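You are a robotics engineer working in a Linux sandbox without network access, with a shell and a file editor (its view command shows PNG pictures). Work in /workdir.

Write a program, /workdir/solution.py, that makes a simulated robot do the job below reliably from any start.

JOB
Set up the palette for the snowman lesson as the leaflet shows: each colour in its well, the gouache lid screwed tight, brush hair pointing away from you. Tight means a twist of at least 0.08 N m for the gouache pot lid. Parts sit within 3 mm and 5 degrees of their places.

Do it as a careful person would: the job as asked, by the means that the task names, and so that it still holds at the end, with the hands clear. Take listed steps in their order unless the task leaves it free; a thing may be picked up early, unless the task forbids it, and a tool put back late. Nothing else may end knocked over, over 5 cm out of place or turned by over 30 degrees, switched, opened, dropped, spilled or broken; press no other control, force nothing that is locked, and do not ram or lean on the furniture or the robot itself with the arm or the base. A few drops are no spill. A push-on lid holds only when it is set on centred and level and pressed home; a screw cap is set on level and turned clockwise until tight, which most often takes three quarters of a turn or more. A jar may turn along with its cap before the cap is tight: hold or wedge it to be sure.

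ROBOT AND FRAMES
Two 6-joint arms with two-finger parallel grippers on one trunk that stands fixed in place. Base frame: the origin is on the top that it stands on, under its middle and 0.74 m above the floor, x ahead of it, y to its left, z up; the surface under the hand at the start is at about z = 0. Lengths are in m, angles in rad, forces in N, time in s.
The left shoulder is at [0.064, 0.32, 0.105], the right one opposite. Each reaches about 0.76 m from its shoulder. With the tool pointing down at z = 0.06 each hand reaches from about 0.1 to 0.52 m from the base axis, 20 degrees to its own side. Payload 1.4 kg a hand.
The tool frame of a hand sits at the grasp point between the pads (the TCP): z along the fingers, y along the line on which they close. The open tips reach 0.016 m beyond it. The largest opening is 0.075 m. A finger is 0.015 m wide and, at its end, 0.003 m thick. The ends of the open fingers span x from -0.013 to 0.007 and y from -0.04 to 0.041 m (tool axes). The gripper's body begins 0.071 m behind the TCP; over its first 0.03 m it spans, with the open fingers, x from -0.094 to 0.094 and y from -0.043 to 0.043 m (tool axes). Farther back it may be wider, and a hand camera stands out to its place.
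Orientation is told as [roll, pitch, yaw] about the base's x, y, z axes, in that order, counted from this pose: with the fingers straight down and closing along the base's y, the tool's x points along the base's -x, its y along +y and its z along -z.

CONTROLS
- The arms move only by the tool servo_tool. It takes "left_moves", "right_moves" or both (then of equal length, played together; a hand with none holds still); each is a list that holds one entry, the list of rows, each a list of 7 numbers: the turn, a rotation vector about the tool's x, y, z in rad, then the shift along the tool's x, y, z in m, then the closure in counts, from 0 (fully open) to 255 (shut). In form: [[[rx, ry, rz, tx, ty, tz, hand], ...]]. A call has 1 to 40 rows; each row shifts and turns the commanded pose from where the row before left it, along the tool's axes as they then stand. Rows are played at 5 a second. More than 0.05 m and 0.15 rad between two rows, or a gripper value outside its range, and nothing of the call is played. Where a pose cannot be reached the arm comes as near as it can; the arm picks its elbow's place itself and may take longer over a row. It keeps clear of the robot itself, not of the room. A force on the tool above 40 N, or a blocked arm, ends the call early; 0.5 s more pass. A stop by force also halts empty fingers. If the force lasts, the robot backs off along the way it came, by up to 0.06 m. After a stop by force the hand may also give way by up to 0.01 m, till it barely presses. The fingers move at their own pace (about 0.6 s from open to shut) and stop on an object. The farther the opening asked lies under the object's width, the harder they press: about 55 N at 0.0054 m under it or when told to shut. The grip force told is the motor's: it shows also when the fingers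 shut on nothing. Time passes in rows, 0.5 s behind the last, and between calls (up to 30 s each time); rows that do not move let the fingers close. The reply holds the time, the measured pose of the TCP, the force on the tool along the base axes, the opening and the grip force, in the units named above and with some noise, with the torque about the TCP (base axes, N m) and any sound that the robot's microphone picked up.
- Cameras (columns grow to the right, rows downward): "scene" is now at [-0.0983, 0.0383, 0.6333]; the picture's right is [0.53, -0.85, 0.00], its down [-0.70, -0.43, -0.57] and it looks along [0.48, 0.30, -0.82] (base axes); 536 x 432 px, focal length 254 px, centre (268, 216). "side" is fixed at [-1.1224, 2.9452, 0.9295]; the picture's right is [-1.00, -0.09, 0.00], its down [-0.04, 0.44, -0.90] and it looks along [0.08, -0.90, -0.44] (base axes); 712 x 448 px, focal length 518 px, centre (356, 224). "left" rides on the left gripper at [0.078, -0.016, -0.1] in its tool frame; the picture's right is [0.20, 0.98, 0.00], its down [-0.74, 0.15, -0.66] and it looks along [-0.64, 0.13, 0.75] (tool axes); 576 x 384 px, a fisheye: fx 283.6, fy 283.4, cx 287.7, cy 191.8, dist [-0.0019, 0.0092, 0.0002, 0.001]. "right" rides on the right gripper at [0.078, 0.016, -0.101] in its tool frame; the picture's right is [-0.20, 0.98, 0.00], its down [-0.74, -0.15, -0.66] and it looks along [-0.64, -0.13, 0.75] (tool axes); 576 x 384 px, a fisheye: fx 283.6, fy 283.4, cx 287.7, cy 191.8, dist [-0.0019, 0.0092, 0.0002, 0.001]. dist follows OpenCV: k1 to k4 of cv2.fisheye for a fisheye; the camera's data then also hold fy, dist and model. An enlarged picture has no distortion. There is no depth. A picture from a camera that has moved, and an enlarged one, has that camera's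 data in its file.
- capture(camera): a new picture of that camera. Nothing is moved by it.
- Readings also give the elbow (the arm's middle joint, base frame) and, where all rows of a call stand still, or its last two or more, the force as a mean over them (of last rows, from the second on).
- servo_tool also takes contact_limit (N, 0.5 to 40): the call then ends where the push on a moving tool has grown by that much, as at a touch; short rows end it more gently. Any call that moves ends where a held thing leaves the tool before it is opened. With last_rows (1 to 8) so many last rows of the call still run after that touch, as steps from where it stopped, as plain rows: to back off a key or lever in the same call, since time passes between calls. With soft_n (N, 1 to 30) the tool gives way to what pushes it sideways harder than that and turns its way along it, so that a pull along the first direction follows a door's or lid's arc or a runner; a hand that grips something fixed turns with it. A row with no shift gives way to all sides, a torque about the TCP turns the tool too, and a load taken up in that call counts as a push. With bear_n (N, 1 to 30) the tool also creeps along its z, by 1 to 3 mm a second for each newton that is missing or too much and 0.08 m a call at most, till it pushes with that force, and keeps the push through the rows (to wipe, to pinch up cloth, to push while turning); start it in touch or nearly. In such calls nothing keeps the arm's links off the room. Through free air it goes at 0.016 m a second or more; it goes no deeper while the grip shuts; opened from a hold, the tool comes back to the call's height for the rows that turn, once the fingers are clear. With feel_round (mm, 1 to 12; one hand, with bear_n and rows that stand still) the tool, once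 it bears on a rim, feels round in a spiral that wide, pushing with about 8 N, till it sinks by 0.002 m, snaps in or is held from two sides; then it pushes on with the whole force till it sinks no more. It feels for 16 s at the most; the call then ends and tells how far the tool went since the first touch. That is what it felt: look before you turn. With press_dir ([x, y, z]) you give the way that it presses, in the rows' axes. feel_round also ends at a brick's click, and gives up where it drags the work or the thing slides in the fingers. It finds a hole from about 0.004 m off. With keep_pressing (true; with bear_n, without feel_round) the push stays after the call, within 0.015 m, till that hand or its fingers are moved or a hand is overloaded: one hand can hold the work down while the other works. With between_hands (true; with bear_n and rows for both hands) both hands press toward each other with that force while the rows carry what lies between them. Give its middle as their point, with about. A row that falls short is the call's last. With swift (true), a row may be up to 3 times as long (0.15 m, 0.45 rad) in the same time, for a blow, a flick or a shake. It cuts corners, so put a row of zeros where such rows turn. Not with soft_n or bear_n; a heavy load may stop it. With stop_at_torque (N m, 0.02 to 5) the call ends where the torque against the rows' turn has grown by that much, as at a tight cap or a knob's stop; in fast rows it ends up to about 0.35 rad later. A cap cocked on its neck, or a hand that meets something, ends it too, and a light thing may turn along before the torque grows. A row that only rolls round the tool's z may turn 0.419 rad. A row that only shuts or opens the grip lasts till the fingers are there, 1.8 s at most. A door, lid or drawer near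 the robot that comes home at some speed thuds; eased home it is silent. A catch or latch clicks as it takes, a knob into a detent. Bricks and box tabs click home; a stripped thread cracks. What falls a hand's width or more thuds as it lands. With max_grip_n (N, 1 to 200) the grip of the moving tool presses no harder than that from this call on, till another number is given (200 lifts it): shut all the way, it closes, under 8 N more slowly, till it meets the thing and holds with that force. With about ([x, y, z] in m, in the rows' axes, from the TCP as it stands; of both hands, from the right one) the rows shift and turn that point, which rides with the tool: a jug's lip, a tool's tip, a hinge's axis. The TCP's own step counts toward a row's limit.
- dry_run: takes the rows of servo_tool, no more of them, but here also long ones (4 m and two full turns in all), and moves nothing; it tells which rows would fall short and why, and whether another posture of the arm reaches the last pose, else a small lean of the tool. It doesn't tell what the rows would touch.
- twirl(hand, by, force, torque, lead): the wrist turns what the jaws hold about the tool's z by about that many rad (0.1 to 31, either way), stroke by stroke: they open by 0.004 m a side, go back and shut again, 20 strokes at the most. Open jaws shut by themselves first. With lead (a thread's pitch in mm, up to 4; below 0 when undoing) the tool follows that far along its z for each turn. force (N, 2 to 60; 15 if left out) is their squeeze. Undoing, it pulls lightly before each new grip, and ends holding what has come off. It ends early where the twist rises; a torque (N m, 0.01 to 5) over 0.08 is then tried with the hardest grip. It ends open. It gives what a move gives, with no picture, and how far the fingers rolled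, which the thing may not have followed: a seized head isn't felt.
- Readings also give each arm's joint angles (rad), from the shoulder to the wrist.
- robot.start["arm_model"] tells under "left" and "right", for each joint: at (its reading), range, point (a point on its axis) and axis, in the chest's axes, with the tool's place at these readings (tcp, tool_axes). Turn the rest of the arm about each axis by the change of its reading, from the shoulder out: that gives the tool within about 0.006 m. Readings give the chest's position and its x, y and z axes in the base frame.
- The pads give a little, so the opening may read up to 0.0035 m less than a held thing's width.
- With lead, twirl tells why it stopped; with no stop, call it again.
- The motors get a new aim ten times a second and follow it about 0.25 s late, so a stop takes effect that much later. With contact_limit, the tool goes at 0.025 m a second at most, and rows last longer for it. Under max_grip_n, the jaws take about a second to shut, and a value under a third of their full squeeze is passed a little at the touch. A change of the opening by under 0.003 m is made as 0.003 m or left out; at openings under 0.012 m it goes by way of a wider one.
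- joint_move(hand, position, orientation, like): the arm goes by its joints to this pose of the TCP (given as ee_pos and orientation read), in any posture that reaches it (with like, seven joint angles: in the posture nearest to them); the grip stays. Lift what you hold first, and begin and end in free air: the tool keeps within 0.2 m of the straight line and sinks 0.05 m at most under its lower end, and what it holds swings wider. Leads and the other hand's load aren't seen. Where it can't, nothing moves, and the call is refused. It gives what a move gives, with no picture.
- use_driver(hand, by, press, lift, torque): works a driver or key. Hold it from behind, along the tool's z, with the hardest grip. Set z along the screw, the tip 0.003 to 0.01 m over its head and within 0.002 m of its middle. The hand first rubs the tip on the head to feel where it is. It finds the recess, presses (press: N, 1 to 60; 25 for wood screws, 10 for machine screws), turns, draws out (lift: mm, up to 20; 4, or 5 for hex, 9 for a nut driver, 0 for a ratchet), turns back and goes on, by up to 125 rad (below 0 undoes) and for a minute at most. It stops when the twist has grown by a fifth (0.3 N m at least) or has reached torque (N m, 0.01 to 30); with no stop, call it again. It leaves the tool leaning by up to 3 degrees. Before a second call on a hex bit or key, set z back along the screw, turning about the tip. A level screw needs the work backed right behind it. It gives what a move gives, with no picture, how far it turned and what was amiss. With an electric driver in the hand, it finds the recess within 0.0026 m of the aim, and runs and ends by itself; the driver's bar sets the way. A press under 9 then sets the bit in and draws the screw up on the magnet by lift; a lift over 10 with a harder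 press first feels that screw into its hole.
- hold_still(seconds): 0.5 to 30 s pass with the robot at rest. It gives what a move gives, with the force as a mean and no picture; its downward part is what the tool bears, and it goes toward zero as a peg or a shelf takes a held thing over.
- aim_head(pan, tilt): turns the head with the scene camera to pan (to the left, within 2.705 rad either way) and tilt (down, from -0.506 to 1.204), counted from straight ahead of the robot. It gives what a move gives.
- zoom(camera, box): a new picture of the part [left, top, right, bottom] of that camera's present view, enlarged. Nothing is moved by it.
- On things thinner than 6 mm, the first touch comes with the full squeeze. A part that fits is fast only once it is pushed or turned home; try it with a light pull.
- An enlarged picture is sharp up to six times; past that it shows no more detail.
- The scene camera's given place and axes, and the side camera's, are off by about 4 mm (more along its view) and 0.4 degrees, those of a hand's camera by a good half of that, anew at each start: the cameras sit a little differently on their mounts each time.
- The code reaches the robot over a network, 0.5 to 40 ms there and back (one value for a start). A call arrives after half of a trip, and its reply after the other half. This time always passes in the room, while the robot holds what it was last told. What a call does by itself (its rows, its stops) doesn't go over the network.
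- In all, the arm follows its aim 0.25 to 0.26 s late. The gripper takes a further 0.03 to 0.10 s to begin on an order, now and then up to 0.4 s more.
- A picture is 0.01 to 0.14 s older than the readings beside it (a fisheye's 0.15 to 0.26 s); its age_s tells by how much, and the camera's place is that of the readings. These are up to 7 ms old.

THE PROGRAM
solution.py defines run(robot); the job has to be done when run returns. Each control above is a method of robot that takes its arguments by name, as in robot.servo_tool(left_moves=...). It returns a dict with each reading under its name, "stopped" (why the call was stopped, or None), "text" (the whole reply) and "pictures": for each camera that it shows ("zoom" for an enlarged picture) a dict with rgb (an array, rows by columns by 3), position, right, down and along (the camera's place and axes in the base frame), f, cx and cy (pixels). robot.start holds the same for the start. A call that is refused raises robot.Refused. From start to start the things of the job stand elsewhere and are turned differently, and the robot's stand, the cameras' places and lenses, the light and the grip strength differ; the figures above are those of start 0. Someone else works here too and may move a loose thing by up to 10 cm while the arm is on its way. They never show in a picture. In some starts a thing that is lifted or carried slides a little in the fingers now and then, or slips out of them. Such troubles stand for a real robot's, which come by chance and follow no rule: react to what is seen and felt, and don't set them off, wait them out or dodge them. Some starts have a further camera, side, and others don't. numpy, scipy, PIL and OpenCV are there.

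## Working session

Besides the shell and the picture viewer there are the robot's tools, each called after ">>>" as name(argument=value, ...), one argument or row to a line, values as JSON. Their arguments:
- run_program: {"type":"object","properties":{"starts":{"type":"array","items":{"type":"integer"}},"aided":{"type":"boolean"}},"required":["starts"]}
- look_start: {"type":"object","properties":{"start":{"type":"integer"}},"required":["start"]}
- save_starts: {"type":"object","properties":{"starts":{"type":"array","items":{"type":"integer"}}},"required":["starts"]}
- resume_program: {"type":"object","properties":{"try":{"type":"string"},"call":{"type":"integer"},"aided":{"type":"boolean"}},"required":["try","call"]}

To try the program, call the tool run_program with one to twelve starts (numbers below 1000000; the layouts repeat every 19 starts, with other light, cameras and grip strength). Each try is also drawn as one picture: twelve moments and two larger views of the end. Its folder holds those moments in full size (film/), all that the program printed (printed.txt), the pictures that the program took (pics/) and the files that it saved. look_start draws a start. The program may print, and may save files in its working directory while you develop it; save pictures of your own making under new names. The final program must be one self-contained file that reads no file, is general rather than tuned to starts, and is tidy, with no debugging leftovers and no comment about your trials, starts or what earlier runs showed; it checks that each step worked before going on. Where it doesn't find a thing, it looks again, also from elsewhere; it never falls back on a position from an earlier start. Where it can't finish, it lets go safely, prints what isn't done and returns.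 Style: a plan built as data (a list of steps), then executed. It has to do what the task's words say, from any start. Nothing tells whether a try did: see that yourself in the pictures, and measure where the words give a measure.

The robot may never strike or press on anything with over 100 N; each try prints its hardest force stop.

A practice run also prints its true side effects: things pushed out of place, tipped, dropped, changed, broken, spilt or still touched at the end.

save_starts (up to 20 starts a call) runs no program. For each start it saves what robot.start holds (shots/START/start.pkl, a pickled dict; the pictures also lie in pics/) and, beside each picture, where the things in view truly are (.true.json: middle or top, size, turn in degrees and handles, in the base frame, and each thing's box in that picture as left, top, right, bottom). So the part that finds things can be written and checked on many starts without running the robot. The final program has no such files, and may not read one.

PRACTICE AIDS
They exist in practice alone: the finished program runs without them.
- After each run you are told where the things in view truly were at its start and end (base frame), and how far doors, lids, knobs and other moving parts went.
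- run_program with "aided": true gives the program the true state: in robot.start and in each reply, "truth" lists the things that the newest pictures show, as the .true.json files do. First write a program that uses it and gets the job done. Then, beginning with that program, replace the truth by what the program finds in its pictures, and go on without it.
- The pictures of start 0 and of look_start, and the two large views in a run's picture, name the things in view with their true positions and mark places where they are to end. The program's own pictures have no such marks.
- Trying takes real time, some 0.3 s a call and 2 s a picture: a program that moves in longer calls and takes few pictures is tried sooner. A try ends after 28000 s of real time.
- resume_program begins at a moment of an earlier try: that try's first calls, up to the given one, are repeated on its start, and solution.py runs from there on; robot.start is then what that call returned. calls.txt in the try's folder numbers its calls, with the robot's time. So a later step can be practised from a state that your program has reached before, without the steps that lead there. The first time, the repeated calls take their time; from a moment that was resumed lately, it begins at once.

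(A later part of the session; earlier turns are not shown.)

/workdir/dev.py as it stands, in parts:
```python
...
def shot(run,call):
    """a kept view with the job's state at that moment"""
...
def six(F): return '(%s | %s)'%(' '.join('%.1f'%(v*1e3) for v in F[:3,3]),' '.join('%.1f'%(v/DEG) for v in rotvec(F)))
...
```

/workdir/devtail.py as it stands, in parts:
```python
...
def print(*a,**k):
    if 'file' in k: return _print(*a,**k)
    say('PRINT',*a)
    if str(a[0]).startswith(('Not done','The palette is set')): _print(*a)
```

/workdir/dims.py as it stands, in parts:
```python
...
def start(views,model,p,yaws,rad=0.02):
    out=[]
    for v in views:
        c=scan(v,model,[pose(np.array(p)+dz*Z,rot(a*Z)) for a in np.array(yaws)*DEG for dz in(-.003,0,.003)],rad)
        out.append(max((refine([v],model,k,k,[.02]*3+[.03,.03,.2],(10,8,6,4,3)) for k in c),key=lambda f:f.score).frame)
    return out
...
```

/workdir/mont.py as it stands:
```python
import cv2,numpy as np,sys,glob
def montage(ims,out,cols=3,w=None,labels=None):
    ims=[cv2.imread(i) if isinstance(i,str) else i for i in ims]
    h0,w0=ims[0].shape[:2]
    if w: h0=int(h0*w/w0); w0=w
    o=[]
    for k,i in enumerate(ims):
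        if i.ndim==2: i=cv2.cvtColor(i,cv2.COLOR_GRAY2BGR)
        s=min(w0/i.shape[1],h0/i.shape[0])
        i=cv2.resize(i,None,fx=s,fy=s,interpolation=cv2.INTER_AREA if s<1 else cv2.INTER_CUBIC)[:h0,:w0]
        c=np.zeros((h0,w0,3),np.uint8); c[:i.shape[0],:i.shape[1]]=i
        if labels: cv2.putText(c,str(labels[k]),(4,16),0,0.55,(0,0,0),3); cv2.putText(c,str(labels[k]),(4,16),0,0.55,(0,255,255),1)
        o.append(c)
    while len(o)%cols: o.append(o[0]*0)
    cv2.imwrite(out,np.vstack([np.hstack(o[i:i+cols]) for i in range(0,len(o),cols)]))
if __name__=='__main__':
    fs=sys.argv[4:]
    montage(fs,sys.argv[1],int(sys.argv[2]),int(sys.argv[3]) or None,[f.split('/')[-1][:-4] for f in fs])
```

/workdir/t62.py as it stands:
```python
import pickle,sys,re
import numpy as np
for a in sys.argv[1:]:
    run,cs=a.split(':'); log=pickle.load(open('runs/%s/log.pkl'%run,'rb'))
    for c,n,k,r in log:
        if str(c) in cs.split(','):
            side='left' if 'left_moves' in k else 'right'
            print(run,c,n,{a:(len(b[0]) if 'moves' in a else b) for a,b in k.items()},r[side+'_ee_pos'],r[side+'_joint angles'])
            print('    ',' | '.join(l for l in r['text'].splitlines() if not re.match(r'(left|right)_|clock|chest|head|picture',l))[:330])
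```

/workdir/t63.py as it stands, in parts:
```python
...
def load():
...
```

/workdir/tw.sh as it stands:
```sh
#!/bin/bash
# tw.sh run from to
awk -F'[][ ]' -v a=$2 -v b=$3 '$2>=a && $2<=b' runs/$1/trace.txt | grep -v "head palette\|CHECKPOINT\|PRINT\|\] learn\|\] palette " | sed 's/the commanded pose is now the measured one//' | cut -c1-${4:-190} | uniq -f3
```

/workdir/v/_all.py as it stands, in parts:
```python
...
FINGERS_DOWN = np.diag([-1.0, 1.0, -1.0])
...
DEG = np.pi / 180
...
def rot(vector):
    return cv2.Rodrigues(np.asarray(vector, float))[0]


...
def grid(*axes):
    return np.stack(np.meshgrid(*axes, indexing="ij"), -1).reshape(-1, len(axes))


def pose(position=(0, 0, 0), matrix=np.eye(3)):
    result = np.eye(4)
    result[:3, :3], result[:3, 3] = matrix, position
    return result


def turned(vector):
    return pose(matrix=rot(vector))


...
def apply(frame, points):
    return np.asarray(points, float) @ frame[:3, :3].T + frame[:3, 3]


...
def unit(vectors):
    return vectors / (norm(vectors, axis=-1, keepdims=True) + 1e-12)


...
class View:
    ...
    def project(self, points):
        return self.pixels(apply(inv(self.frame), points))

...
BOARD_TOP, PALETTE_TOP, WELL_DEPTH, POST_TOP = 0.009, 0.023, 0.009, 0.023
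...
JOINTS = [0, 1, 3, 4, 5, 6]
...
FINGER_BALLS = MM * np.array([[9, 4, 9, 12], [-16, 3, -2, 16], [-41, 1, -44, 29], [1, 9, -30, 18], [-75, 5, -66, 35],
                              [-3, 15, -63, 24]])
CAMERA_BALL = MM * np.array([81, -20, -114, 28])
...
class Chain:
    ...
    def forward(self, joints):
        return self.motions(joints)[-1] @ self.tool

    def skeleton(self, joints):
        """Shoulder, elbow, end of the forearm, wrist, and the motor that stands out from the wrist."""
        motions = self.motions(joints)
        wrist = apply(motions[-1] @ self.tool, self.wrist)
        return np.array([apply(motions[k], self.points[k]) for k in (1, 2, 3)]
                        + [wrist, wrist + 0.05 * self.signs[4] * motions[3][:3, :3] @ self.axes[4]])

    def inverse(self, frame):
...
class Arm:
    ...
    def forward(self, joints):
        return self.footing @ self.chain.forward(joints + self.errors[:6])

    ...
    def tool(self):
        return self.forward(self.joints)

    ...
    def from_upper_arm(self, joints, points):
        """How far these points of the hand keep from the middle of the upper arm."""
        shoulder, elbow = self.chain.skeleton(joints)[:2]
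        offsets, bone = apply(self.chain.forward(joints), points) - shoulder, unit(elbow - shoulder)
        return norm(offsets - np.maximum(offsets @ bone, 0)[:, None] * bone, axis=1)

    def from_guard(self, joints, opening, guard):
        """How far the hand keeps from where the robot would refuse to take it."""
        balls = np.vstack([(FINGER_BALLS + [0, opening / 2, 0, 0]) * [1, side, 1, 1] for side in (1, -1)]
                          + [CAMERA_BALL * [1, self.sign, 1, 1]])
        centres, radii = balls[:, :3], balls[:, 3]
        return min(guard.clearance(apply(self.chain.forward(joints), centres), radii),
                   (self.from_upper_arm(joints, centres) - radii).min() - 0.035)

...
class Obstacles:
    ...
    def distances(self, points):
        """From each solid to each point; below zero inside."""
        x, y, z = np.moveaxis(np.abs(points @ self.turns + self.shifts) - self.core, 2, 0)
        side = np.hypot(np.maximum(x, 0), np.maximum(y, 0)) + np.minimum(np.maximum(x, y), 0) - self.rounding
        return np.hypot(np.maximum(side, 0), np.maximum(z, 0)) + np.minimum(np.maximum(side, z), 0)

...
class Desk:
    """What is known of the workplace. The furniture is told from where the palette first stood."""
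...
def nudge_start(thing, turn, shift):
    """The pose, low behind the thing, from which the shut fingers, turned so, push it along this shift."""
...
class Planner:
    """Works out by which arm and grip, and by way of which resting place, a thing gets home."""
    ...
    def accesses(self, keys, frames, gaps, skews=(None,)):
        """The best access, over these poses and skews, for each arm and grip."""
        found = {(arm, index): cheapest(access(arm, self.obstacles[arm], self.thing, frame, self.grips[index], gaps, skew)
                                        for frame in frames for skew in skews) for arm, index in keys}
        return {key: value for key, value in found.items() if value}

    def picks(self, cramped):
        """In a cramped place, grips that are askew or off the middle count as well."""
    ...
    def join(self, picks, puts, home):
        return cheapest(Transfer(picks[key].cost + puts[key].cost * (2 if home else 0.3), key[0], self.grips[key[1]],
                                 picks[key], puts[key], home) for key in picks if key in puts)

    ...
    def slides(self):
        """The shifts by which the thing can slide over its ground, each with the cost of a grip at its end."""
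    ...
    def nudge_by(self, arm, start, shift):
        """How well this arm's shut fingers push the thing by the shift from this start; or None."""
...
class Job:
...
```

```bash
cd /workdir; cat t96.py; cat t92.py; bash tw.sh 028_start127 283 335 170; grep -n "nudge" runs/02[67]*/trace.txt | cut -c1-200
```

```text
# picks and nudges for a thing of a layout under several error draws
from t14 import *
L,name=int(sys.argv[1]),sys.argv[2]
for draw in [None]+['025_start%d'%s for s in (89,73,74,75,88,71)]+['023_start%d'%s for s in (59,61,67,70)]:
    d=world(L); shift=NOWHERE
    if draw:
        st=pickle.load(open(sorted(glob.glob('/workdir/runs/%s/states/*.pkl'%draw))[-1],'rb'))
        for a,e in zip(d.arms,st['arms']): a.errors,a.footing=e['errors'],e['footing']
        shift=st['desk'][0][:3,3]-[.35,round((st['desk'][0][1,3]-.285)/.05)*.05+.285,PALETTE_TOP]
    d.origin=d.palette=pose(shift)@d.palette
    for t in d.things:
        if t.name==name: break
        t.frame=d.palette@t.home
    t.frame=pose(shift)@t.frame
    tr=Planner(d,t).next_transfer(True); n=Planner(d,t).next_nudge()
    print(draw,tr and '%s %.1f'%(tr.arm.side,tr.pick.cost),n and (n.arm.side,'%.2f'%n.cost,(n.shift*1e3).round(),'x',n.start[:3,0].round(2),'z',n.start[:3,2].round(2)))
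# nudges for the rose pan of layout 13 under several error draws
from dev import *
import time
v,job=shot('025_start89',276); thing=job.things['rose pan']; thing.missed=[]; thing.approaches=0
for draw in ['025_start%d'%s for s in (89,73,74,75,88,71)]+['023_start%d'%s for s in (59,61,67,70)]:
    st=pickle.load(open(sorted(glob.glob('/workdir/runs/%s/states/*.pkl'%draw))[-1],'rb'))
    for a,d in zip(job.arms,st['arms']): a.errors,a.footing=d['errors'],d['footing']
    shift=st['desk'][0][:3,3]-[.35,round((st['desk'][0][1,3]-.285)/.05)*.05+.285,PALETTE_TOP]
    job.desk.origin=job.desk.palette=pose(np.array([.35,-.315,PALETTE_TOP])+shift)
    thing.frame=pose(np.array([.042,-.174,0.0])+shift,rot(27*DEG*Z))
    t0=time.time(); P=Planner(job.desk,thing); tr=P.next_transfer(True); t1=time.time()
    P=Planner(job.desk,thing); sl=list(P.slides()); t2=time.time(); n=P.next_nudge()
    print(draw,tr and '%s %.1f'%(tr.arm.side,tr.pick.cost),'%.0f %.0f %.0f s'%(t1-t0,t2-t1,time.time()-t2))
    if n:
        s=n.start
        print('    ',n.arm.side,'%.2f'%n.cost,(n.shift*1e3).round(),'start',(s[:3,3]*1e3).round(),'x',s[:3,0].round(2),'z',s[:3,2].round(2),'g',[round(1e3*n.arm.from_guard(n.arm.solve(f),o,job.desk.guard)) for f,o in ((raised(s,.05),0),(s,0),(pose(n.shift/2)@s,0),(pose(n.shift)@s,0))])
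[285 470s 819] CONFIRMED red pan 0.88 (0.0 0.4 0.4 | -0.2 0.3 0.1) 
[285 470s 819] STEP put the red pan in its place done
[285 470s 825] plan rose pan left cost 4.1 slant 41/40 open 41 home False skew 0 to (233.2 -14.4 9.0 | 0.0 0.0 60.0)
[285 470s 838] nudge rose pan ('left', np.float64(0.93), array([-92.,   0.,   0.]), '(85.2 -168.5 24.0 | 4.0 -160.2 25.4)')
[288 498s 864]    miss [-0.6  0.   0.1] [ 0.1 -0.3 -0. ] F [0.1, 0.4, -0.1]  
[289 504s 869]    miss [ 0.1  1.  -0.7] [ 0.1  0.  -0.3] F [0.4, 0.2, -0.5]  
[304 520s 893] surveyed; missing [] doubtful [] tilted []
[304 520s 893] nudged to (-11.3 -195.6 1.6 | 1.9 0.2 54.4)
[304 520s 895] plan rose pan left cost 2.5 slant 38/40 open 50 home False skew 0 to (233.2 -14.4 9.0 | 0.0 0.0 -30.0)
[305 527s 1049] TROUBLE in travel : the left arm has no free way
[305 527s 1055] plan rose pan right cost 2.3 slant 11/0 open 53 home True skew 27 to (279.7 -372.6 14.0 | 0.0 0.0 179.8)
[308 568s 1092] examine rose pan moved [2.6 2.8 2. ] 1.6 deg tilt 0.3 z 3.6 score 0.96 
[311 574s 1098]    miss [0.3 0.  0.4] [0.3 0.1 0.1] F [0.4, 0.1, 0.5]  
[313 579s 1103] picked rose pan w 34.8 16.9
[314 579s 1105] load 0.60/0.57 change (tool axes) [-0.3 -0.4 -1.6] [ 4.8  0.4 -0.2] y 1.2 w 34.8 
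[314 579s 1106] plan rose pan right cost 0.8 slant 12/5 open 35 home False skew 0 to (233.2 -14.4 9.0 | -0.0 -0.0 -120.0)
[316 588s 1122] load 0.79/0.65 change (tool axes) [-0.5 -1.4  0.1] [ 2.7 -0.   1.5] y 0.7 w 34.8 
[318 592s 1128]    miss [-0.6 -0.4  0.2] [-0.1  0.  -0.1] F [-0.7, 0.0, 0.0]  
[319 594s 1131]    miss [-1.  -0.9  8.8] [-0.1  0.  -0.1] F [-0.3, -0.1, 1.0] STOP 
[322 598s 1136] plan rose pan right cost 0.0 slant 0/0 open 50 home True skew 0 to (279.7 -372.6 14.0 | 0.0 0.0 -0.2)
[324 605s 1144] examine rose pan moved [ 2.1 -1.8  3. ] 0.5 deg tilt 0.5 z 12.0 score 0.91 
[327 609s 1149]    miss [0.3 0.2 0.6] [ 0.1 -0.   0.1] F [-0.4, -1.0, 0.3]  
[329 613s 1154] picked rose pan w 33.3 16.7
[331 621s 1167] load 0.86/0.70 change (tool axes) [-0.5  0.8  0.8] [-0.2 -0.1 -0. ] y 0.8 w 33.3 
[334 624s 1173]    miss [-0.5  0.   0.5] [-0.1  0.1 -0. ] F [0.7, -0.8, 0.5]  
[335 624s 1174] load 0.82/0.70 change (tool axes) [-0.  -0.1 -0.1] [-0.2 -0.1 -0.1] y 0.6 w 33.3 
runs/027_start89/trace.txt:20:[314 543s 194] nudge rose pan ('left', np.float64(0.92), array([-92.,   0.,   0.]), '(91.3 -169.9 22.1 | 4.0 -160.2 25.4)')
runs/027_start89/trace.txt:25:[334 614s 261] nudged to (-6.8 -196.6 1.0 | 2.1 -0.8 54.9)
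```

```bash
cd /workdir; bash tw.sh 028_start108 326 380 170; ls runs/028_start108/views | awk -F_ '$1>=326 && $1<=360' | tr '\n' ' '
```

```text
[328 549s 932] CONFIRMED red pan 0.87 (0.0 -0.5 0.3 | -0.1 0.4 0.2) 
[328 549s 932] STEP put the red pan in its place done
[328 549s 942] plan rose pan None
[328 549s 972] nudge rose pan ('left', np.float64(0.74), array([-92.,   0.,   0.]), '(82.1 -167.3 23.7 | 4.0 -160.2 25.4)')
[331 580s 996]    miss [-0.8 -1.   0.3] [ 0.  -0.3  0. ] F [-0.2, -0.8, 1.0]  
[332 585s 1000]    miss [ 0.8  1.4 -2.4] [ 0.2  0.  -0.2] F [0.4, -0.5, -0.5]  
[347 601s 1024] surveyed; missing [] doubtful [] tilted []
[347 601s 1024] nudged to (-23.1 -190.8 0.7 | 1.7 -0.1 37.5)
[347 601s 1029] plan rose pan right cost 1.4 slant 2/0 open 41 home True skew 0 to (278.2 -369.0 14.0 | 0.0 0.0 90.3)
[350 622s 1048] TROUBLE in travel : the right arm was stopped on its way: out of reach
[351 623s 1055] plan rose pan right cost 2.3 slant 11/0 open 65 home True skew 38 to (278.2 -369.0 14.0 | 0.0 0.0 0.3)
[353 629s 1062] examine rose pan moved [0.5 3.2 2.9] 2.0 deg tilt 0.3 z 3.6 score 0.92 
[356 634s 1066]    miss [ 0.3 -1.1  0.4] [-0.2  0.1  0.1] F [0.5, -0.1, 0.4]  
[357 636s 1068] TROUBLE in grasp : the fingers did not close on the rose pan
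[359 639s 1076] plan rose pan right cost 2.0 slant 0/0 open 41 home True skew 0 to (278.2 -369.0 14.0 | 0.0 0.0 90.3)
[360 646s 1082] TROUBLE in travel : the right arm was stopped on its way: out of reach
[374 660s 1141] surveyed; missing [] doubtful [] tilted []
[375 660s 1171] plan rose pan right cost 3.1 slant 20/20 open 50 home True skew 0 to (278.2 -369.0 14.0 | 0.0 0.0 0.3)
[376 698s 1284] TROUBLE in travel : the right arm has no free way
[376 698s 1289] plan rose pan right cost 3.3 slant 12/0 open 53 home True skew 27 to (278.2 -369.0 14.0 | 0.0 0.0 -89.7)
[376 698s 1305] nudge rose pan ('right', np.float64(1.34), array([-40., -33.,   0.]), '(29.2 -140.7 24.6 | -167.7 -14.7 -54.5)')
[379 742s 1344]    miss [2.7 0.6 4.7] [ 0.2 -1.2  0.4] F [-0.3, 0.3, 5.7]  
[380 746s 1349]    miss [-0.9 -0.6 -2.2] [-0.3  0.4 -0.1] F [1.0, -0.4, 0.1]  
0328_right_zoom.pkl 0337_head.pkl 0338_head.pkl 0339_head.pkl 0340_head.pkl 0341_head.pkl 0342_head.pkl 0343_head.pkl 0344_head.pkl 0345_head.pkl 0346_head.pkl 0347_head.pkl 0353_right_zoom.pkl 
```

```bash
cd /workdir; export OMP_NUM_THREADS=1; python t62.py 028_start108:348,349,350,351,352,356,357,358,359,360,397,398,400 | cut -c1-330; python - <<'E'
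import pickle
log=pickle.load(open('runs/028_start108/log.pkl','rb'))
for c,n,k,r in log:
    if c in(356,357,358): print(c,r['right_width'],r['right_gripper_force'],r['right_orientation'])
import glob
st=pickle.load(open(sorted(glob.glob('runs/028_start108/states/*.pkl'))[-1],'rb'))
print(st['desk'][0][:3,3],[ (a['errors']*([57.3]*8+[1e3]*3)).round(1) for a in st['arms']])
s=pickle.load(open('runs/028_start108/start.pkl','rb')); print(s['arm_model']['right']['range'])
E
```

```text
028_start108 348 servo_tool {'left_moves': 13} [0.1272, 0.5328, 0.1616] [-1.292, -0.124, 0.0, 1.78, 1.281, 1.576, 0.026]
     left joints allow a turn about the tool's z of: [2.269, -2.094]
028_start108 349 servo_tool {'right_moves': 40} [0.104, -0.1447, 0.0998] [1.55, -0.447, 0.0, 2.267, 1.237, 1.585, -1.049]
     right joints allow a turn about the tool's z of: [3.491, -0.873]
028_start108 350 servo_tool {'right_moves': 12} [0.019, -0.1883, 0.0853] [2.297, -0.597, 0.0, 2.402, 1.333, 1.581, -1.244]
     right hand out of reach, approached as far as the arm can: row 9 (row 9: the arm would meet the robot's body; short by 0.011 m and 0.122 rad) | right joints allow a turn about the tool's z of: [1.222, 0.0]
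028_start108 351 servo_tool {'right_moves': 4} [0.0192, -0.1892, 0.1021] [2.3, -0.595, 0.0, 2.334, 1.401, 1.581, -1.244]
     right joints allow a turn about the tool's z of: [3.316, -0.175]
028_start108 352 servo_tool {'right_moves': 9} [0.0116, -0.196, 0.0844] [2.028, -0.377, 0.0, 2.3, 1.347, 1.381, -0.892]
     right joints allow a turn about the tool's z of: [2.443, -0.698]
028_start108 356 servo_tool {'right_moves': 8, 'contact_limit': 8} [0.005, -0.2015, 0.0353] [2.063, -0.302, 0.0, 2.459, 1.138, 1.365, -0.843]
     right joints allow a turn about the tool's z of: [0.175, -0.175]
028_start108 357 servo_tool {'right_moves': 2, 'max_grip_n': 20} [0.0046, -0.2012, 0.0348] [2.063, -0.302, 0.0, 2.461, 1.133, 1.365, -0.836]
     right joints allow a turn about the tool's z of: [0.175, -0.175]
028_start108 358 servo_tool {'right_moves': 1} [0.0046, -0.2012, 0.0348] [2.063, -0.302, 0.0, 2.461, 1.133, 1.365, -0.836]
     right joints allow a turn about the tool's z of: [0.175, -0.175]
028_start108 359 servo_tool {'right_moves': 7} [0.0119, -0.1897, 0.1064] [1.988, -0.325, 0.0, 2.187, 1.449, 1.368, -0.911]
     right joints allow a turn about the tool's z of: [2.967, -0.873]
028_start108 360 servo_tool {'right_moves': 21} [-0.005, -0.1675, 0.1048] [1.979, -0.195, 0.0, 2.108, 1.374, 1.395, -0.532]
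     right hand out of reach, approached as far as the arm can: row 5 (row 5: the arm would meet the robot's body; short by 0.009 m and 0.105 rad) | right joints allow a turn about the tool's z of: [0.0, -1.571]
028_start108 397 servo_tool {'right_moves': 40} [0.0813, -0.1542, 0.1046] [1.627, -0.349, 0.0, 2.192, 1.356, 1.522, -1.009]
     right joints allow a turn about the tool's z of: [3.491, -1.047]
028_start108 398 servo_tool {'right_moves': 13} [-0.0184, -0.2234, 0.0875] [2.656, -0.401, 0.0, 2.314, 1.436, 1.506, -1.272]
     right hand out of reach, approached as far as the arm can: row 11 (row 11: the arm would meet the robot's body; short by 0.005 m and 0.052 rad) | right joints allow a turn about the tool's z of: [2.793, 0.0]
028_start108 400 servo_tool {'right_moves': 22} [-0.0463, -0.2754, 0.0906] [2.73, -0.223, 0.0, 2.232, 1.461, 1.669, 0.983]
     right hand out of reach, approached as far as the arm can: row 20 (row 20: the arm would meet the robot's body; short by 0.007 m and 0.087 rad) | right joints allow a turn about the tool's z of: [0.698, -1.396]
356 0.066 0.0 [0.251, -0.051, 2.883]
357 0.0483 16.6 [0.25, -0.051, 2.878]
358 0.0543 0.1 [0.25, -0.051, 2.878]
[ 0.34997457 -0.31070012  0.023     ] [array([ 0. ,  0.1, -0. ,  0.8,  0.1, -0.9,  0.4, -0.3, -3.9,  3.5, -0.1]), array([ 0.6,  0.8, -0.3, -4.1,  0.7,  3.3, -0.3, -1.3, -0.6,  5.8,  0.3])]
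[[-2.58309, 3.01942], [-1.53589, 2.05949], [0.0, 0.0], [0.03491, 3.05433], [-1.53589, 1.53589], [0.03491, 3.10669], [-2.05949, 2.05949]]
```

```bash
cd /workdir; export OMP_NUM_THREADS=1; cat > t99.py <<'E'
from dev import *
v,job=shot('028_start108',353); v2,j2=shot('028_start108',338)
ims=[cv2.resize(v.rgb[:,:,::-1],(500,500))]
for c in range(338,348):
    w,_=shot('028_start108',c); p=w.project(np.array([0.02,-0.19,0]))
    if (p>60).all() and (p<w.size-60).all(): ims.append(cv2.resize(w.rgb[:,:,::-1],(620,500)))
cv2.imwrite('v/a.png',np.hstack(ims[:2]))
E
python t99.py
```

```text
(no output)
```

View /workdir/v/a.png

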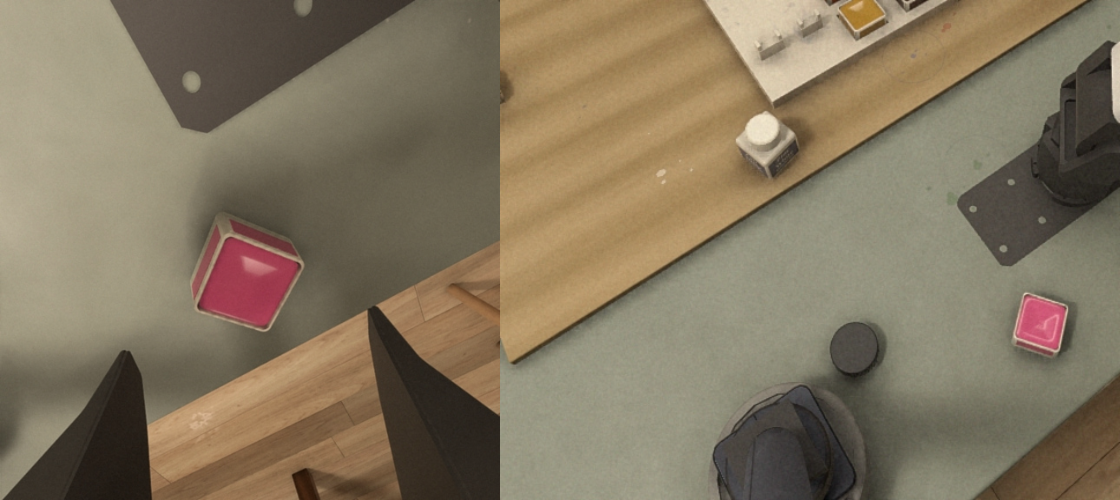

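```bash
cd /workdir; export OMP_NUM_THREADS=1; grep -l "allow a turn" *.py; cat > t100.py <<'E'
from dev import *
import re
class R: start=pickle.load(open('runs/028_start108/start.pkl','rb')); Refused=Exception
job=Job(R); desk=Desk(pose((.35,0,PALETTE_TOP)),[],job.arms)
data=[]; stops=[]
for f in sorted(glob.glob('runs/*/log.pkl')):
    try: log=pickle.load(open(f,'rb'))
    except Exception: continue
    for e in log:
        if len(e)!=4: continue
        c,n,k,r=e
        t=r.get('text','')
        for side,a,b in re.findall(r"(left|right) joints allow a turn about the tool's z of: \[([-\d.]+), ([-\d.]+)\]",t):
            data.append((f[5:-8],c,side,np.array(r[side+'_joint angles'])[JOINTS],r[side+'_width'],float(a),float(b),r[side+'_ee_pos'],r[side+'_orientation'],np.array(r[('left' if side=='right' else 'right')+'_joint angles'])[JOINTS],"meet the robot's body" in t))
pickle.dump(data,open('v/turns.pkl','wb')); print(len(data))
for d in data:
    if d[-1] and d[0]>'025':
        arm=job.arms[d[2]=='right']; j=d[3]
        balls = np.vstack([(FINGER_BALLS + [0, d[4] / 2, 0, 0]) * [1, side, 1, 1] for side in (1, -1)]+ [CAMERA_BALL * [1, arm.sign, 1, 1]])
        g=desk.guard.distances(apply(arm.chain.forward(j),balls[:,:3]))-balls[:,3]; u=arm.from_upper_arm(j,balls[:,:3])-balls[:,3]-.035
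        print(d[0],d[1],d[2],j.round(2),'w%.0f'%(d[4]*1e3),d[5:7],'guard %.0f'%(g.min()*1e3),tuple(map(int,np.unravel_index(g.argmin(),g.shape))),'upper %.0f'%(u.min()*1e3),u.argmin())
E
python t100.py
```

```text
17913
025_start71 380 left [ 1.96 -0.19  2.22  1.25  1.6  -0.49] w63 (1.571, 0.0) guard 20 (2, 6) upper 25 12
025_start71 381 left [ 1.96 -0.19  2.22  1.25  1.6  -0.49] w63 (1.571, 0.0) guard 20 (2, 6) upper 25 12
025_start71 382 left [ 1.96 -0.19  2.22  1.25  1.6  -0.49] w63 (1.571, 0.0) guard 20 (2, 6) upper 25 12
025_start89 279 left [ 1.53  0.44  1.67  0.45  1.36 -0.03] w63 (0.0, -0.873) guard 7 (3, 1) upper 226 12
025_start89 285 left [ 1.54  0.43  1.68  0.44  1.36 -0.02] w63 (0.0, -0.175) guard 7 (3, 1) upper 227 12
025_start89 292 right [ 1.34  0.03  2.23  1.32  1.3  -0.55] w63 (0.349, 0.0) guard 4 (3, 0) upper 13 12
025_start89 313 left [1.27 0.58 1.48 0.95 1.03 1.78] w45 (4.014, -0.175) guard 11 (3, 6) upper 257 4
025_start89 314 left [1.28 0.58 1.49 0.94 1.03 1.78] w41 (4.014, -0.175) guard 10 (3, 6) upper 260 4
025_start89 320 right [ 1.77 -0.29  2.33  1.27  1.81  0.66] w65 (0.0, -0.524) guard 3 (3, 6) upper 31 9
025_start89 321 right [ 1.77 -0.29  2.33  1.27  1.81  0.66] w65 (0.0, -0.524) guard 3 (3, 6) upper 31 9
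025_start89 331 right [ 1.34  0.04  2.22  1.33  1.31 -0.55] w63 (0.349, 0.0) guard 4 (3, 0) upper 15 12
025_start89 352 left [1.28 0.57 1.49 0.94 1.04 1.79] w46 (4.014, -0.175) guard 10 (3, 6) upper 258 4
025_start89 353 left [1.28 0.57 1.49 0.93 1.04 1.79] w41 (4.014, -0.175) guard 10 (3, 6) upper 261 4
025_start89 370 right [ 1.3  -0.34  2.39  1.3   1.14 -1.05] w66 (0.175, 0.0) guard 0 (3, 0) upper 18 5
025_start89 391 right [ 1.58 -0.12  2.27  1.31  1.35 -0.71] w62 (0.524, -0.175) guard 3 (3, 0) upper 24 12
025_start89 415 right [ 1.83 -0.23  2.3   1.29  1.51 -0.66] w63 (0.698, -1.047) guard 3 (3, 0) upper 25 12
025_start89 416 right [ 1.83 -0.23  2.3   1.29  1.51 -0.66] w63 (0.698, -1.047) guard 3 (3, 0) upper 25 12
025_start89 427 right [ 1.4  -0.    2.25  1.32  1.24 -0.69] w51 (0.175, 0.0) guard 2 (3, 0) upper 19 12
025_start89 448 right [ 1.96 -0.16  2.16  1.48  1.83  0.62] w75 (0.698, 0.0) guard 35 (3, 0) upper 31 6
025_start89 449 right [ 1.96 -0.16  2.15  1.48  1.83  0.62] w75 (0.698, 0.0) guard 37 (3, 0) upper 32 6
025_start89 450 right [ 1.96 -0.16  2.15  1.48  1.83  0.62] w75 (0.698, 0.0) guard 37 (3, 0) upper 32 6
025_start89 472 left [ 1.51  0.43  1.65  0.48  1.22 -0.03] w54 (0.0, -1.396) guard 10 (3, 1) upper 220 12
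025_start89 479 right [ 1.44 -0.16  2.3   1.33  1.2  -1.11] w66 (0.698, 0.0) guard 0 (3, 0) upper 26 3
025_start89 687 right [ 1.05 -0.52  2.37  1.41  1.12 -1.3 ] w75 (0.524, 0.0) guard 17 (3, 0) upper 1 3
025_start89 709 left [ 1.51  0.43  1.66  0.47  1.22 -0.04] w54 (0.0, -1.396) guard 9 (3, 1) upper 221 12
025_start89 722 right [ 1.4   0.01  2.24  1.33  1.24 -0.7 ] w51 (0.175, 0.0) guard 3 (3, 0) upper 20 12
025_start89 743 right [ 2.7   0.04  2.34  1.37  1.94 -0.61] w43 (0.0, -0.873) guard 8 (3, 0) upper 26 5
025_start89 744 right [ 2.7   0.04  2.34  1.37  1.95 -0.61] w41 (0.0, -0.873) guard 7 (3, 0) upper 27 5
025_start89 771 left [ 1.51  0.43  1.66  0.48  1.22 -0.04] w54 (0.0, -1.396) guard 10 (3, 1) upper 220 12
025_start89 782 right [ 1.07 -0.5   2.36  1.42  1.12 -1.32] w75 (0.524, 0.0) guard 17 (3, 0) upper 2 3
025_start89 803 right [ 1.79 -0.34  2.36  1.3   1.36 -0.88] w62 (0.349, 0.0) guard 4 (3, 0) upper 13 3
025_start89 804 right [ 1.79 -0.34  2.36  1.3   1.36 -0.88] w62 (0.349, 0.0) guard 4 (3, 0) upper 13 3
025_start89 811 left [1.5  0.67 1.34 0.8  1.24 1.03] w57 (0.175, 0.0) guard 11 (3, 2) upper 237 12
025_start89 839 right [ 1.92 -0.49  2.34  1.35  1.53 -0.72] w75 (0.524, 0.0) guard 17 (3, 0) upper 3 3
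025_start89 849 right [ 1.88 -0.22  2.43  1.27  1.22 -1.03] w37 (0.0, 0.0) guard 1 (3, 6) upper 13 5
028_start102 149 left [-0.48 -0.58  2.48  1.23  1.54 -1.22] w43 (0.349, -0.698) guard 25 (2, 6) upper 8 11
028_start102 257 left [-0.32 -0.54  2.49  1.18  1.35 -0.87] w56 (0.0, -0.175) guard 47 (2, 6) upper 4 11
028_start102 296 left [-0.4  -0.42  2.4   1.32  1.62  1.17] w48 (1.222, -0.349) guard 46 (2, 0) upper 11 3
028_start102 330 left [-0.78 -0.55  2.46  1.2   1.53  0.79] w50 (0.698, 0.0) guard 38 (2, 1) upper 6 5
028_start108 350 right [ 2.3  -0.6   2.4   1.33  1.58 -1.24] w75 (1.222, 0.0) guard 9 (3, 0) upper 2 3
028_start108 360 right [ 1.98 -0.2   2.11  1.37  1.4  -0.53] w75 (0.0, -1.571) guard 34 (1, 10) upper 30 12
028_start108 398 right [ 2.66 -0.4   2.31  1.44  1.51 -1.27] w75 (2.793, 0.0) guard 26 (3, 0) upper 2 1
028_start108 400 right [ 2.73 -0.22  2.23  1.46  1.67  0.98] w1 (0.698, -1.396) guard 68 (3, 6) upper 36 6
028_start108 437 right [ 1.83 -0.11  2.46  1.26  1.41  1.  ] w0 (0.0, -1.222) guard 3 (3, 8) upper 30 11
028_start108 443 right [ 2.63 -0.12  2.5   1.22  1.72 -1.17] w0 (0.0, -0.349) guard -5 (3, 0) upper 34 5
028_start108 444 right [ 2.66 -0.12  2.48  1.24  1.71 -1.15] w0 (0.0, -0.524) guard -3 (3, 0) upper 33 5
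028_start108 462 left [1.36 0.57 1.42 0.86 1.2  1.48] w0 (3.665, -0.524) guard 14 (3, 6) upper 265 12
028_start108 505 right [ 1.99 -0.19  2.32  1.35  1.46 -0.78] w57 (0.0, -0.698) guard 6 (3, 0) upper 12 3
028_start108 526 right [ 1.79 -0.36  2.29  1.4   1.4  -0.89] w75 (0.698, 0.0) guard 23 (3, 0) upper 3 0
028_start108 727 right [ 2.26 -0.15  2.31  1.35  1.63 -0.5 ] w57 (0.0, -0.873) guard 9 (3, 0) upper 9 12
028_start108 735 right [ 2.23 -0.1   2.29  1.36  1.62 -0.55] w57 (0.0, -1.047) guard 9 (3, 0) upper 15 0
028_start108 738 right [ 2.19 -0.05  1.78  1.11  1.54 -0.21] w57 (0.0, -1.745) guard 38 (1, 11) upper 98 12
028_start108 739 right [ 2.18 -0.09  1.81  1.11  1.54 -0.21] w57 (0.0, -1.92) guard 38 (1, 11) upper 93 12
028_start108 740 right [ 2.18 -0.09  1.81  1.11  1.54 -0.21] w57 (0.0, -1.92) guard 38 (1, 11) upper 93 12
028_start108 760 right [ 1.88 -0.35  2.36  1.34  1.38 -0.9 ] w58 (0.0, 0.0) guard 6 (3, 0) upper 4 3
028_start108 762 right [ 1.95 -0.15  2.18  1.47  1.47 -0.68] w75 (0.0, -0.175) guard 31 (3, 6) upper 11 0
028_start108 780 right [ 1.79 -0.37  2.3   1.41  1.39 -0.89] w75 (0.698, 0.0) guard 23 (3, 0) upper 1 0
028_start108 781 right [ 1.79 -0.37  2.3   1.41  1.39 -0.89] w75 (0.698, 0.0) guard 23 (3, 0) upper 1 0
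028_start108 782 right [ 1.94 -0.14  2.21  1.44  1.47 -0.65] w75 (0.0, -0.349) guard 28 (3, 6) upper 13 0
028_start108 783 right [ 1.94 -0.14  2.2   1.44  1.47 -0.65] w75 (0.0, -0.349) guard 27 (3, 6) upper 13 0
028_start108 801 right [ 1.73 -0.37  2.3   1.41  1.4  -0.88] w75 (0.698, 0.0) guard 23 (3, 0) upper 1 0
028_start108 823 right [ 2.27 -0.12  2.31  1.35  1.63 -0.5 ] w57 (0.0, -0.873) guard 9 (3, 0) upper 10 12
028_start108 843 right [ 1.8  -0.37  2.31  1.39  1.4  -0.89] w75 (0.698, 0.0) guard 20 (3, 0) upper 4 0
```

```bash
cd /workdir; export OMP_NUM_THREADS=1; cat > t101.py <<'E'
from dev import *
class R: start=pickle.load(open('runs/028_start108/start.pkl','rb')); Refused=Exception
job=Job(R); desk=Desk(pose((.35,0,PALETTE_TOP)),[],job.arms)
data=pickle.load(open('v/turns.pkl','rb'))
S=[];seen=set()
for run,c,side,j,w,a,b,p,o,oj,hit in data:
    arm=job.arms[side=='right']; tool=pose(p,Rotation.from_euler('xyz',o).as_matrix()@FINGERS_DOWN)
    key=(side,)+tuple((j*25).round())+(round(w*100),)
    if key in seen or norm(np.array(p[:2])-arm.chain.base[:2])>0.3 and norm(p[:2])>0.22 and norm(np.array(p[:2])-arm.chain.base[:2]*[1,-1])>0.25: continue
    seen.add(key)
    for lim,s in ((a,1),(b,-1)):
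        for ang,ok in ((lim,1),(lim+s*0.1745,0)):
            q=arm.chain.inverse(tool@turned(ang*Z))
            if q is None: continue
            slack=np.minimum(q-arm.chain.limits[:,0],arm.chain.limits[:,1]-q).min()
            if slack<0.01 or ok and lim==0: continue
            S.append((run,c,side,q,w,ok,oj,ang))
pickle.dump(S,open('v/guardset.pkl','wb')); print(len(S),sum(s[5] for s in S))
G=np.array([job.arms[s[2]=='right'].from_guard(s[3],s[4],desk.guard) for s in S])*1e3; ok=np.array([s[5] for s in S])>0
bins=[-100,-20,-12,-8,-4,0,4,8,12,20,30,50,500]
print(bins); print('ok ',np.histogram(G[ok],bins)[0]); print('bad',np.histogram(G[~ok],bins)[0])
E
python t101.py
```

```text
13412 12080
[-100, -20, -12, -8, -4, 0, 4, 8, 12, 20, 30, 50, 500]
ok  [  33   89   93  103  140  297  500  522  630  571  937 8165]
bad [122 116  92 183 297 287 137  21  29  25  22   1]
```

```bash
cd /workdir; export OMP_NUM_THREADS=1; cat > t102.py <<'E'
from dev import *
class R: start=pickle.load(open('runs/028_start108/start.pkl','rb')); Refused=Exception
job=Job(R); desk=Desk(pose((.35,0,PALETTE_TOP)),[],job.arms)
S=pickle.load(open('v/guardset.pkl','rb'))
n=0
for run,c,side,q,w,ok,oj,ang in S:
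    arm=job.arms[side=='right']; g=arm.from_guard(q,w,desk.guard)*1e3
    if not ok and g>13:
        n+=1
        if n%2: continue
        T=arm.chain.forward(q); sk=arm.chain.skeleton(q)
        print(run,c,side[0],q.round(2),'w%.0f g%.0f'%(w*1e3,g),'tcp',(T[:3,3]*1e3).round().astype(int),'x',T[:3,0].round(1),'wrist',(sk[3]*1e3).round().astype(int),'cam',(apply(T,CAMERA_BALL[:3]*[1,arm.sign,1])*1e3).round().astype(int))
E
python t102.py | cut -c1-200
```

```text
020_start11 132 l [ 1.7  -0.05  2.32  0.97  2.45  0.01] w74 g20 tcp [163 113  82] x [0.1 1.  0.1] wrist [ 30  76 185] cam [ 73 200 147]
020_start11 195 r [ 1.34  1.03  0.68  0.9   1.28 -0.37] w54 g30 tcp [161 275  39] x [ 0.2 -0.8 -0.6] wrist [181 221 201] cam [174 143  89]
020_start14 359 l [ 1.8  -0.18  2.21  1.25  1.67  0.17] w75 g22 tcp [ 36 159  77] x [0.1 1.  0.1] wrist [ 12  98 236] cam [  7 229 197]
020_start14 362 l [ 1.75 -0.14  2.23  1.24  1.66  0.32] w63 g21 tcp [ 36 161  68] x [-0.1  1.   0.1] wrist [ 21  91 225] cam [ -9 220 188]
020_start14 365 l [ 1.78 -0.14  2.19  1.26  1.65  0.18] w75 g25 tcp [ 36 159  76] x [0.  1.  0.2] wrist [ 14  89 232] cam [  5 222 199]
020_start15 301 r [1.41 0.69 1.11 1.07 1.82 2.01] w75 g27 tcp [146 217  83] x [-0.8  0.6 -0.1] wrist [133 154 242] cam [ 60 256 188]
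020_start15 304 r [ 1.47  0.78  1.05  0.85  1.82 -0.05] w56 g19 tcp [157 217  60] x [-0.  -0.9 -0.4] wrist [110 188 223] cam [101 101 118]
020_start15 306 r [ 1.47  0.83  1.04  0.77  1.81 -0.22] w0 g37 tcp [161 234  45] x [ 0.1 -0.9 -0.4] wrist [109 199 206] cam [120 111 102]
020_start15 308 r [ 1.49  0.66  1.1   0.88  1.81 -0.04] w6 g50 tcp [140 204 100] x [-0.  -0.9 -0.5] wrist [ 97 167 263] cam [ 87  84 154]
020_start3 283 r [1.5  0.82 0.81 1.4  1.59 0.11] w57 g33 tcp [ 88 144  87] x [-0.2 -1.  -0.1] wrist [ 91 169 258] cam [ 51  56 191]
022_start8 1261 r [ 1.81 -0.24  2.32  0.74  2.39  0.63] w34 g16 tcp [106 -49  87] x [-0.2 -0.7 -0.7] wrist [  8 -81 225] cam [  -3 -137  100]
022_start8 1264 r [ 1.74 -0.12  2.47  0.35  2.38  0.32] w34 g15 tcp [128 -35  39] x [-0.1 -0.8 -0.6] wrist [ 21 -67 170] cam [  30 -136   52]
022_start8 1267 r [ 1.78 -0.26  2.51  0.5   2.39  0.89] w40 g17 tcp [108 -47  48] x [-0.4 -0.5 -0.8] wrist [ 17 -95 186] cam [ -16 -115   55]
023_start62 371 r [1.54 0.8  0.89 1.37 1.42 0.4 ] w57 g21 tcp [ 33 140  82] x [-0.4 -0.9 -0. ] wrist [ 76 165 246] cam [ -2  64 196]
023_start62 375 r [1.52 0.79 0.87 1.4  1.42 0.56] w36 g34 tcp [ 33 140  90] x [-0.6 -0.8  0. ] wrist [ 83 163 253] cam [-12  76 207]
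023_start67 439 l [ 1.88 -0.21  2.42  0.89  1.55 -0.59] w34 g16 tcp [ 27 132  24] x [ 0.8  0.6 -0. ] wrist [ -1 109 192] cam [ 82 201 134]
023_start70 309 l [1.27 0.5  1.75 0.48 0.92 1.22] w45 g14 tcp [  62 -154   57] x [-0.9  0.3  0.4] wrist [181 -86 162] cam [ 45 -92 183]
023_start70 406 l [1.26 0.49 1.78 0.47 0.92 1.39] w48 g13 tcp [  62 -154   59] x [-0.9  0.1  0.5] wrist [180 -80 159] cam [  49 -105  191]
025_start71 380 l [ 1.92 -0.18  2.21  1.25  1.61 -0.35] w63 g17 tcp [ 30 156  78] x [0.6 0.8 0.1] wrist [-12 104 236] cam [ 57 217 202]
025_start89 421 l [1.49 0.8  0.81 1.26 1.35 1.34] w74 g42 tcp [  24 -212  118] x [-1.   0.2  0.1] wrist [  99 -175  268] cam [ -35 -183  242]
027_start89 479 r [ 1.74 -0.16  2.34  1.09  1.54 -1.8 ] w50 g28 tcp [  65 -102   35] x [ 0.9  0.4 -0.1] wrist [ 26 -98 203] cam [149 -76 146]
028_start102 289 r [ 1.38  0.85  1.01  0.68  1.47 -0.65] w41 g41 tcp [178 266  45] x [ 0.5 -0.7 -0.5] wrist [157 203 203] cam [198 135  92]
028_start108 360 r [ 1.95 -0.18  2.1   1.37  1.4  -0.39] w75 g22 tcp [  -5 -168  105] x [ 0.7 -0.7  0.1] wrist [ -18 -103  264] cam [  48 -217  226]
028_start108 481 r [ 1.96 -0.06  2.31  1.32  2.07 -0.43] w0 g22 tcp [ 108 -165   85] x [ 0.6 -0.6  0.6] wrist [ -16 -113  193] cam [  81 -207  217]
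028_start108 724 r [ 1.99 -0.14  2.2   1.45  1.73  0.64] w75 g16 tcp [  17 -202   90] x [-0.2 -1.   0.2] wrist [ -21 -117  235] cam [ -53 -247  205]
028_start108 736 r [ 2.03 -0.08  2.15  1.46  1.7   0.32] w57 g29 tcp [  17 -197   97] x [ 0.1 -0.9  0.3] wrist [ -35 -108  235] cam [ -25 -244  223]
028_start108 739 r [ 2.16 -0.09  1.8   1.12  1.53 -0.07] w57 g37 tcp [-98 -70 149] x [ 0.6 -0.8 -0.3] wrist [-90 -74 321] cam [ -43 -169  233]
028_start108 782 r [ 1.91 -0.13  2.2   1.43  1.49 -0.51] w75 g14 tcp [  31 -195   89] x [ 0.7 -0.6  0.3] wrist [  -8 -108  232] cam [  72 -219  222]
028_start109 356 l [ 2.01  0.04  2.29  1.07  1.45 -0.49] w0 g22 tcp [ -2 164  20] x [0.8 0.6 0.2] wrist [-37  91 172] cam [ 49 195 148]
028_start90 398 l [ 2.03 -0.09  2.17  1.32  1.45 -0.63] w0 g32 tcp [  0 168  75] x [0.9 0.5 0.1] wrist [-38 101 229] cam [ 62 190 201]
028_start90 400 l [ 1.7  -0.06  2.38  1.1   1.54 -0.95] w0 g19 tcp [ 73 165  20] x [0.9 0.5 0.1] wrist [ 34  97 174] cam [135 186 146]
028_start98 356 r [1.39 0.71 1.06 0.99 1.67 1.95] w75 g22 tcp [138 246  99] x [-0.8  0.5  0.1] wrist [147 163 250] cam [ 61 265 216]
028_start98 359 r [1.37 0.79 1.   0.96 1.67 1.76] w72 g27 tcp [143 255  77] x [-0.9  0.4 -0. ] wrist [155 178 230] cam [ 57 263 188]
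028_start98 360 r [1.37 0.86 0.95 0.92 1.67 1.57] w72 g31 tcp [147 263  51] x [-1.   0.2 -0.1] wrist [160 192 207] cam [ 52 259 156]
028_start98 361 r [1.37 0.87 0.95 0.92 1.67 1.57] w38 g35 tcp [146 263  49] x [-1.   0.2 -0.1] wrist [160 193 205] cam [ 52 259 155]
```

```bash
cd /workdir; export OMP_NUM_THREADS=1; cat > t103.py <<'E'
from dev import *
import time
v,job=shot('028_start108',328); thing=job.things['rose pan']; thing.missed=[]; thing.approaches=0
print(six(thing.frame)); P=Planner(job.desk,thing)
for cost,shift in P.slides():
    t0=time.time()
    end=shift-0.012*unit(shift); picks=P.accesses(P.keys,[pose(end)@thing.frame],P.PICK_GAPS); t1=time.time()
    opts=[]
    for spin, roll, pitch in DEG * grid(range(0, 360, 30), range(-36,37,18), range(-36,37,18)):
        turn = rot((np.arctan2(shift[1], shift[0]) + spin) * Z) @ rot(pitch * Y) @ rot(roll * X) @ FINGERS_DOWN
        start = nudge_start(thing, turn, shift)
        opts+=filter(None,(P.nudge_by(arm, start, shift) for arm in job.arms))
    print((end[:2]*1e3).round(),'%.1f'%cost,len(picks),' '.join('%s%.1f'%(k[0].side[0],p.cost) for k,p in sorted(picks.items(),key=lambda i:i[1].cost)[:8]),'| push',len(opts),' '.join('%s%.1f'%(o.arm.side[0],o.cost) for o in sorted(opts,key=lambda o:o.cost)[:4]),'%.1f %.1f s'%(t1-t0,time.time()-t1))
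E
python t103.py | cut -c1-200
```

```text
(39.8 -170.2 2.6 | 1.3 1.9 26.6)
[40.  0.] 2.6 0  | push 6 r1.9 r1.9 r2.0 r2.3 0.2 0.5 s
[60.  0.] 0.5 7 r0.1 r0.3 r0.3 l0.3 l0.5 r0.7 l0.7 | push 7 r1.9 r1.9 r2.0 r2.2 0.2 0.5 s
[38. 14.] 0.8 4 l0.5 l0.8 r0.8 r1.2 | push 0  0.2 0.4 s
[31. 26.] 0.4 11 l0.2 r0.2 l0.3 r0.3 l0.5 l0.5 r0.5 r0.6 | push 0  0.2 0.4 s
[20. 35.] 0.3 10 r0.0 l0.2 r0.3 l0.3 r0.4 l0.5 l0.5 r0.7 | push 0  0.2 0.4 s
[ 7. 39.] 0.3 13 r0.0 r0.2 r0.3 l0.3 l0.3 r0.5 l0.5 r0.7 | push 0  0.2 0.4 s
[-7. 39.] 0.3 16 r0.0 r0.2 r0.2 l0.3 r0.4 l0.4 l0.6 r0.6 | push 0  0.2 0.4 s
[-20.  35.] 0.3 19 r0.1 r0.2 r0.4 r0.4 l0.5 r0.5 r0.6 r0.6 | push 0  0.2 0.4 s
[-31.  26.] 0.7 15 r0.5 l0.5 r0.5 r0.5 r0.6 r0.7 l0.7 r0.7 | push 0  0.2 0.4 s
[-38.  14.] 1.3 7 l1.0 r1.1 l1.2 r1.4 l1.6 l1.7 r1.9 | push 0  0.2 0.5 s
[-56.  21.] 0.7 16 r0.3 r0.4 r0.4 r0.4 r0.5 r0.5 r0.6 r0.8 | push 0  0.2 0.5 s
[-40.   0.] 2.6 0  | push 10 l0.2 l0.7 l0.9 r1.7 0.2 0.6 s
[-60.   0.] 1.4 3 r1.0 r1.3 r1.8 | push 8 l0.2 l0.7 r1.6 r2.0 0.2 0.6 s
[-80.   0.] 0.5 12 r0.1 r0.2 r0.3 r0.5 r0.5 r0.6 r0.6 r0.6 | push 5 l0.2 r1.5 r2.0 r2.2 0.2 0.6 s
[-38. -14.] 2.6 0  | push 6 l0.4 r0.4 l1.3 l1.8 0.2 0.6 s
[-56. -21.] 2.8 0  | push 2 r1.4 l1.7 0.1 0.6 s
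[-75. -27.] 1.0 4 r0.6 r0.6 r0.7 r0.9 | push 2 r2.1 r2.9 0.1 0.6 s
```

```bash
cd /workdir; export OMP_NUM_THREADS=1; cat > t104.py <<'E'
from dev import *
from scipy.optimize import minimize
class R: start=pickle.load(open('runs/028_start108/start.pkl','rb')); Refused=Exception
job=Job(R); desk=Desk(pose((.35,0,PALETTE_TOP)),[],job.arms)
S=pickle.load(open('v/guardset.pkl','rb'))
rows=[]
for run,c,side,q,w,ok,oj,ang in S:
    arm=job.arms[side=='right']; sk=arm.chain.skeleton(q); T=arm.chain.forward(q)
    if norm(sk[3,:2])>0.17 or arm.from_guard(q,w,desk.guard)<0.009: continue
    if norm(T[:2,3]-arm.chain.base[:2]*[1,-1])<0.2 and not ok: continue
    rows.append((ok,sk,T,run,c,q))
ok=np.array([r[0] for r in rows])>0; SK=np.array([r[1] for r in rows]); T=np.array([r[2] for r in rows]); print(len(ok),(~ok).sum())
def dist(p,x0,lean): return np.hypot(p[...,0]-x0-lean*p[...,2],p[...,1])
def model(p):
    x0,lean,rw,on,rn,hz,rh,rf=p
    nose=SK[:,3]+on*unit(SK[:,4]-SK[:,3]); hand=SK[:,3]+hz*T[:,:3,2]
    fore=np.linspace(SK[:,1],SK[:,2],8)
    return np.stack([dist(SK[:,3],x0,lean)-rw,dist(nose,x0,lean)-rn,dist(hand,x0,lean)-rh,dist(fore,x0,lean).min(0)-rf],1)
def loss(p):
    g=model(p).min(1)*1e3; return np.log1p(np.maximum(np.where(ok,-g,g)+2,0)/3).sum()
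best=None; rng=np.random.default_rng(0)
for lean_free in (0,1):
  best=None
  for i in range(12):
    p0=np.array([0,-.05,.06,.05,.06,.06,.06,.05])+rng.normal(size=8)*[.003,.05,.01,.015,.01,.02,.01,.01]
    f=(lambda p:loss(p)) if lean_free else (lambda p:loss(np.r_[0,0,p[2:]]))
    r=minimize(f,p0,method='Powell')
    if best is None or r.fun<best.fun: best=r
  p=best.x if lean_free else np.r_[0,0,best.x[2:]]; G=model(p); g=G.min(1)*1e3; print(best.fun,p.round(3),'bad by',np.bincount(G.argmin(1)[~ok],minlength=4)); bins=[-100,-12,-8,-4,0,4,8,12,20,30,500]
  print('ok ',np.histogram(g[ok],bins)[0]); print('bad',np.histogram(g[~ok],bins)[0])
print('nose dist of bad',np.sort(dist(SK[~ok,4],0,0)*1e3).round()); print('of ok',np.sort(dist(SK[ok,4],0,0)*1e3).round()[:40])
E
python t104.py | cut -c1-260
```

```text
2119 41
84.67399419328987 [ 0.     0.    -6.437  0.075  0.037  0.093  0.078 -4.134] bad by [ 0 38  3  0]
ok  [  11    2    0    1    9   11   17  193  422 1412]
bad [11  3  0  2  1  2  1  6  2 13]
23.223162927547463 [   0.024   -0.305    0.075    0.075    0.053   -0.042 -320.297   -4.137] bad by [ 2 39  0  0]
ok  [   1    1    3    0   17   10   10    4    7 2025]
bad [ 5  4 13  8  8  0  0  0  0  3]
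nose dist of bad [ 21.  26.  27.  27.  35.  36.  37.  41.  41.  42.  45.  49.  50.  53.  56.  57.  59.  61.  64.  64.  64.  65.  67.  67.  68.  70.  74.  74.  78.  80.  81.  82.  82.  83.  85.  86.  93. 118. 121.
 125. 133.]
of ok [27. 34. 34. 34. 34. 38. 39. 40. 40. 40. 41. 41. 41. 43. 43. 47. 47. 49. 49. 49. 50. 56. 56. 59. 59. 62. 63. 64. 65. 66. 67. 68. 68. 68. 68. 70. 70. 70. 71. 72.]
```

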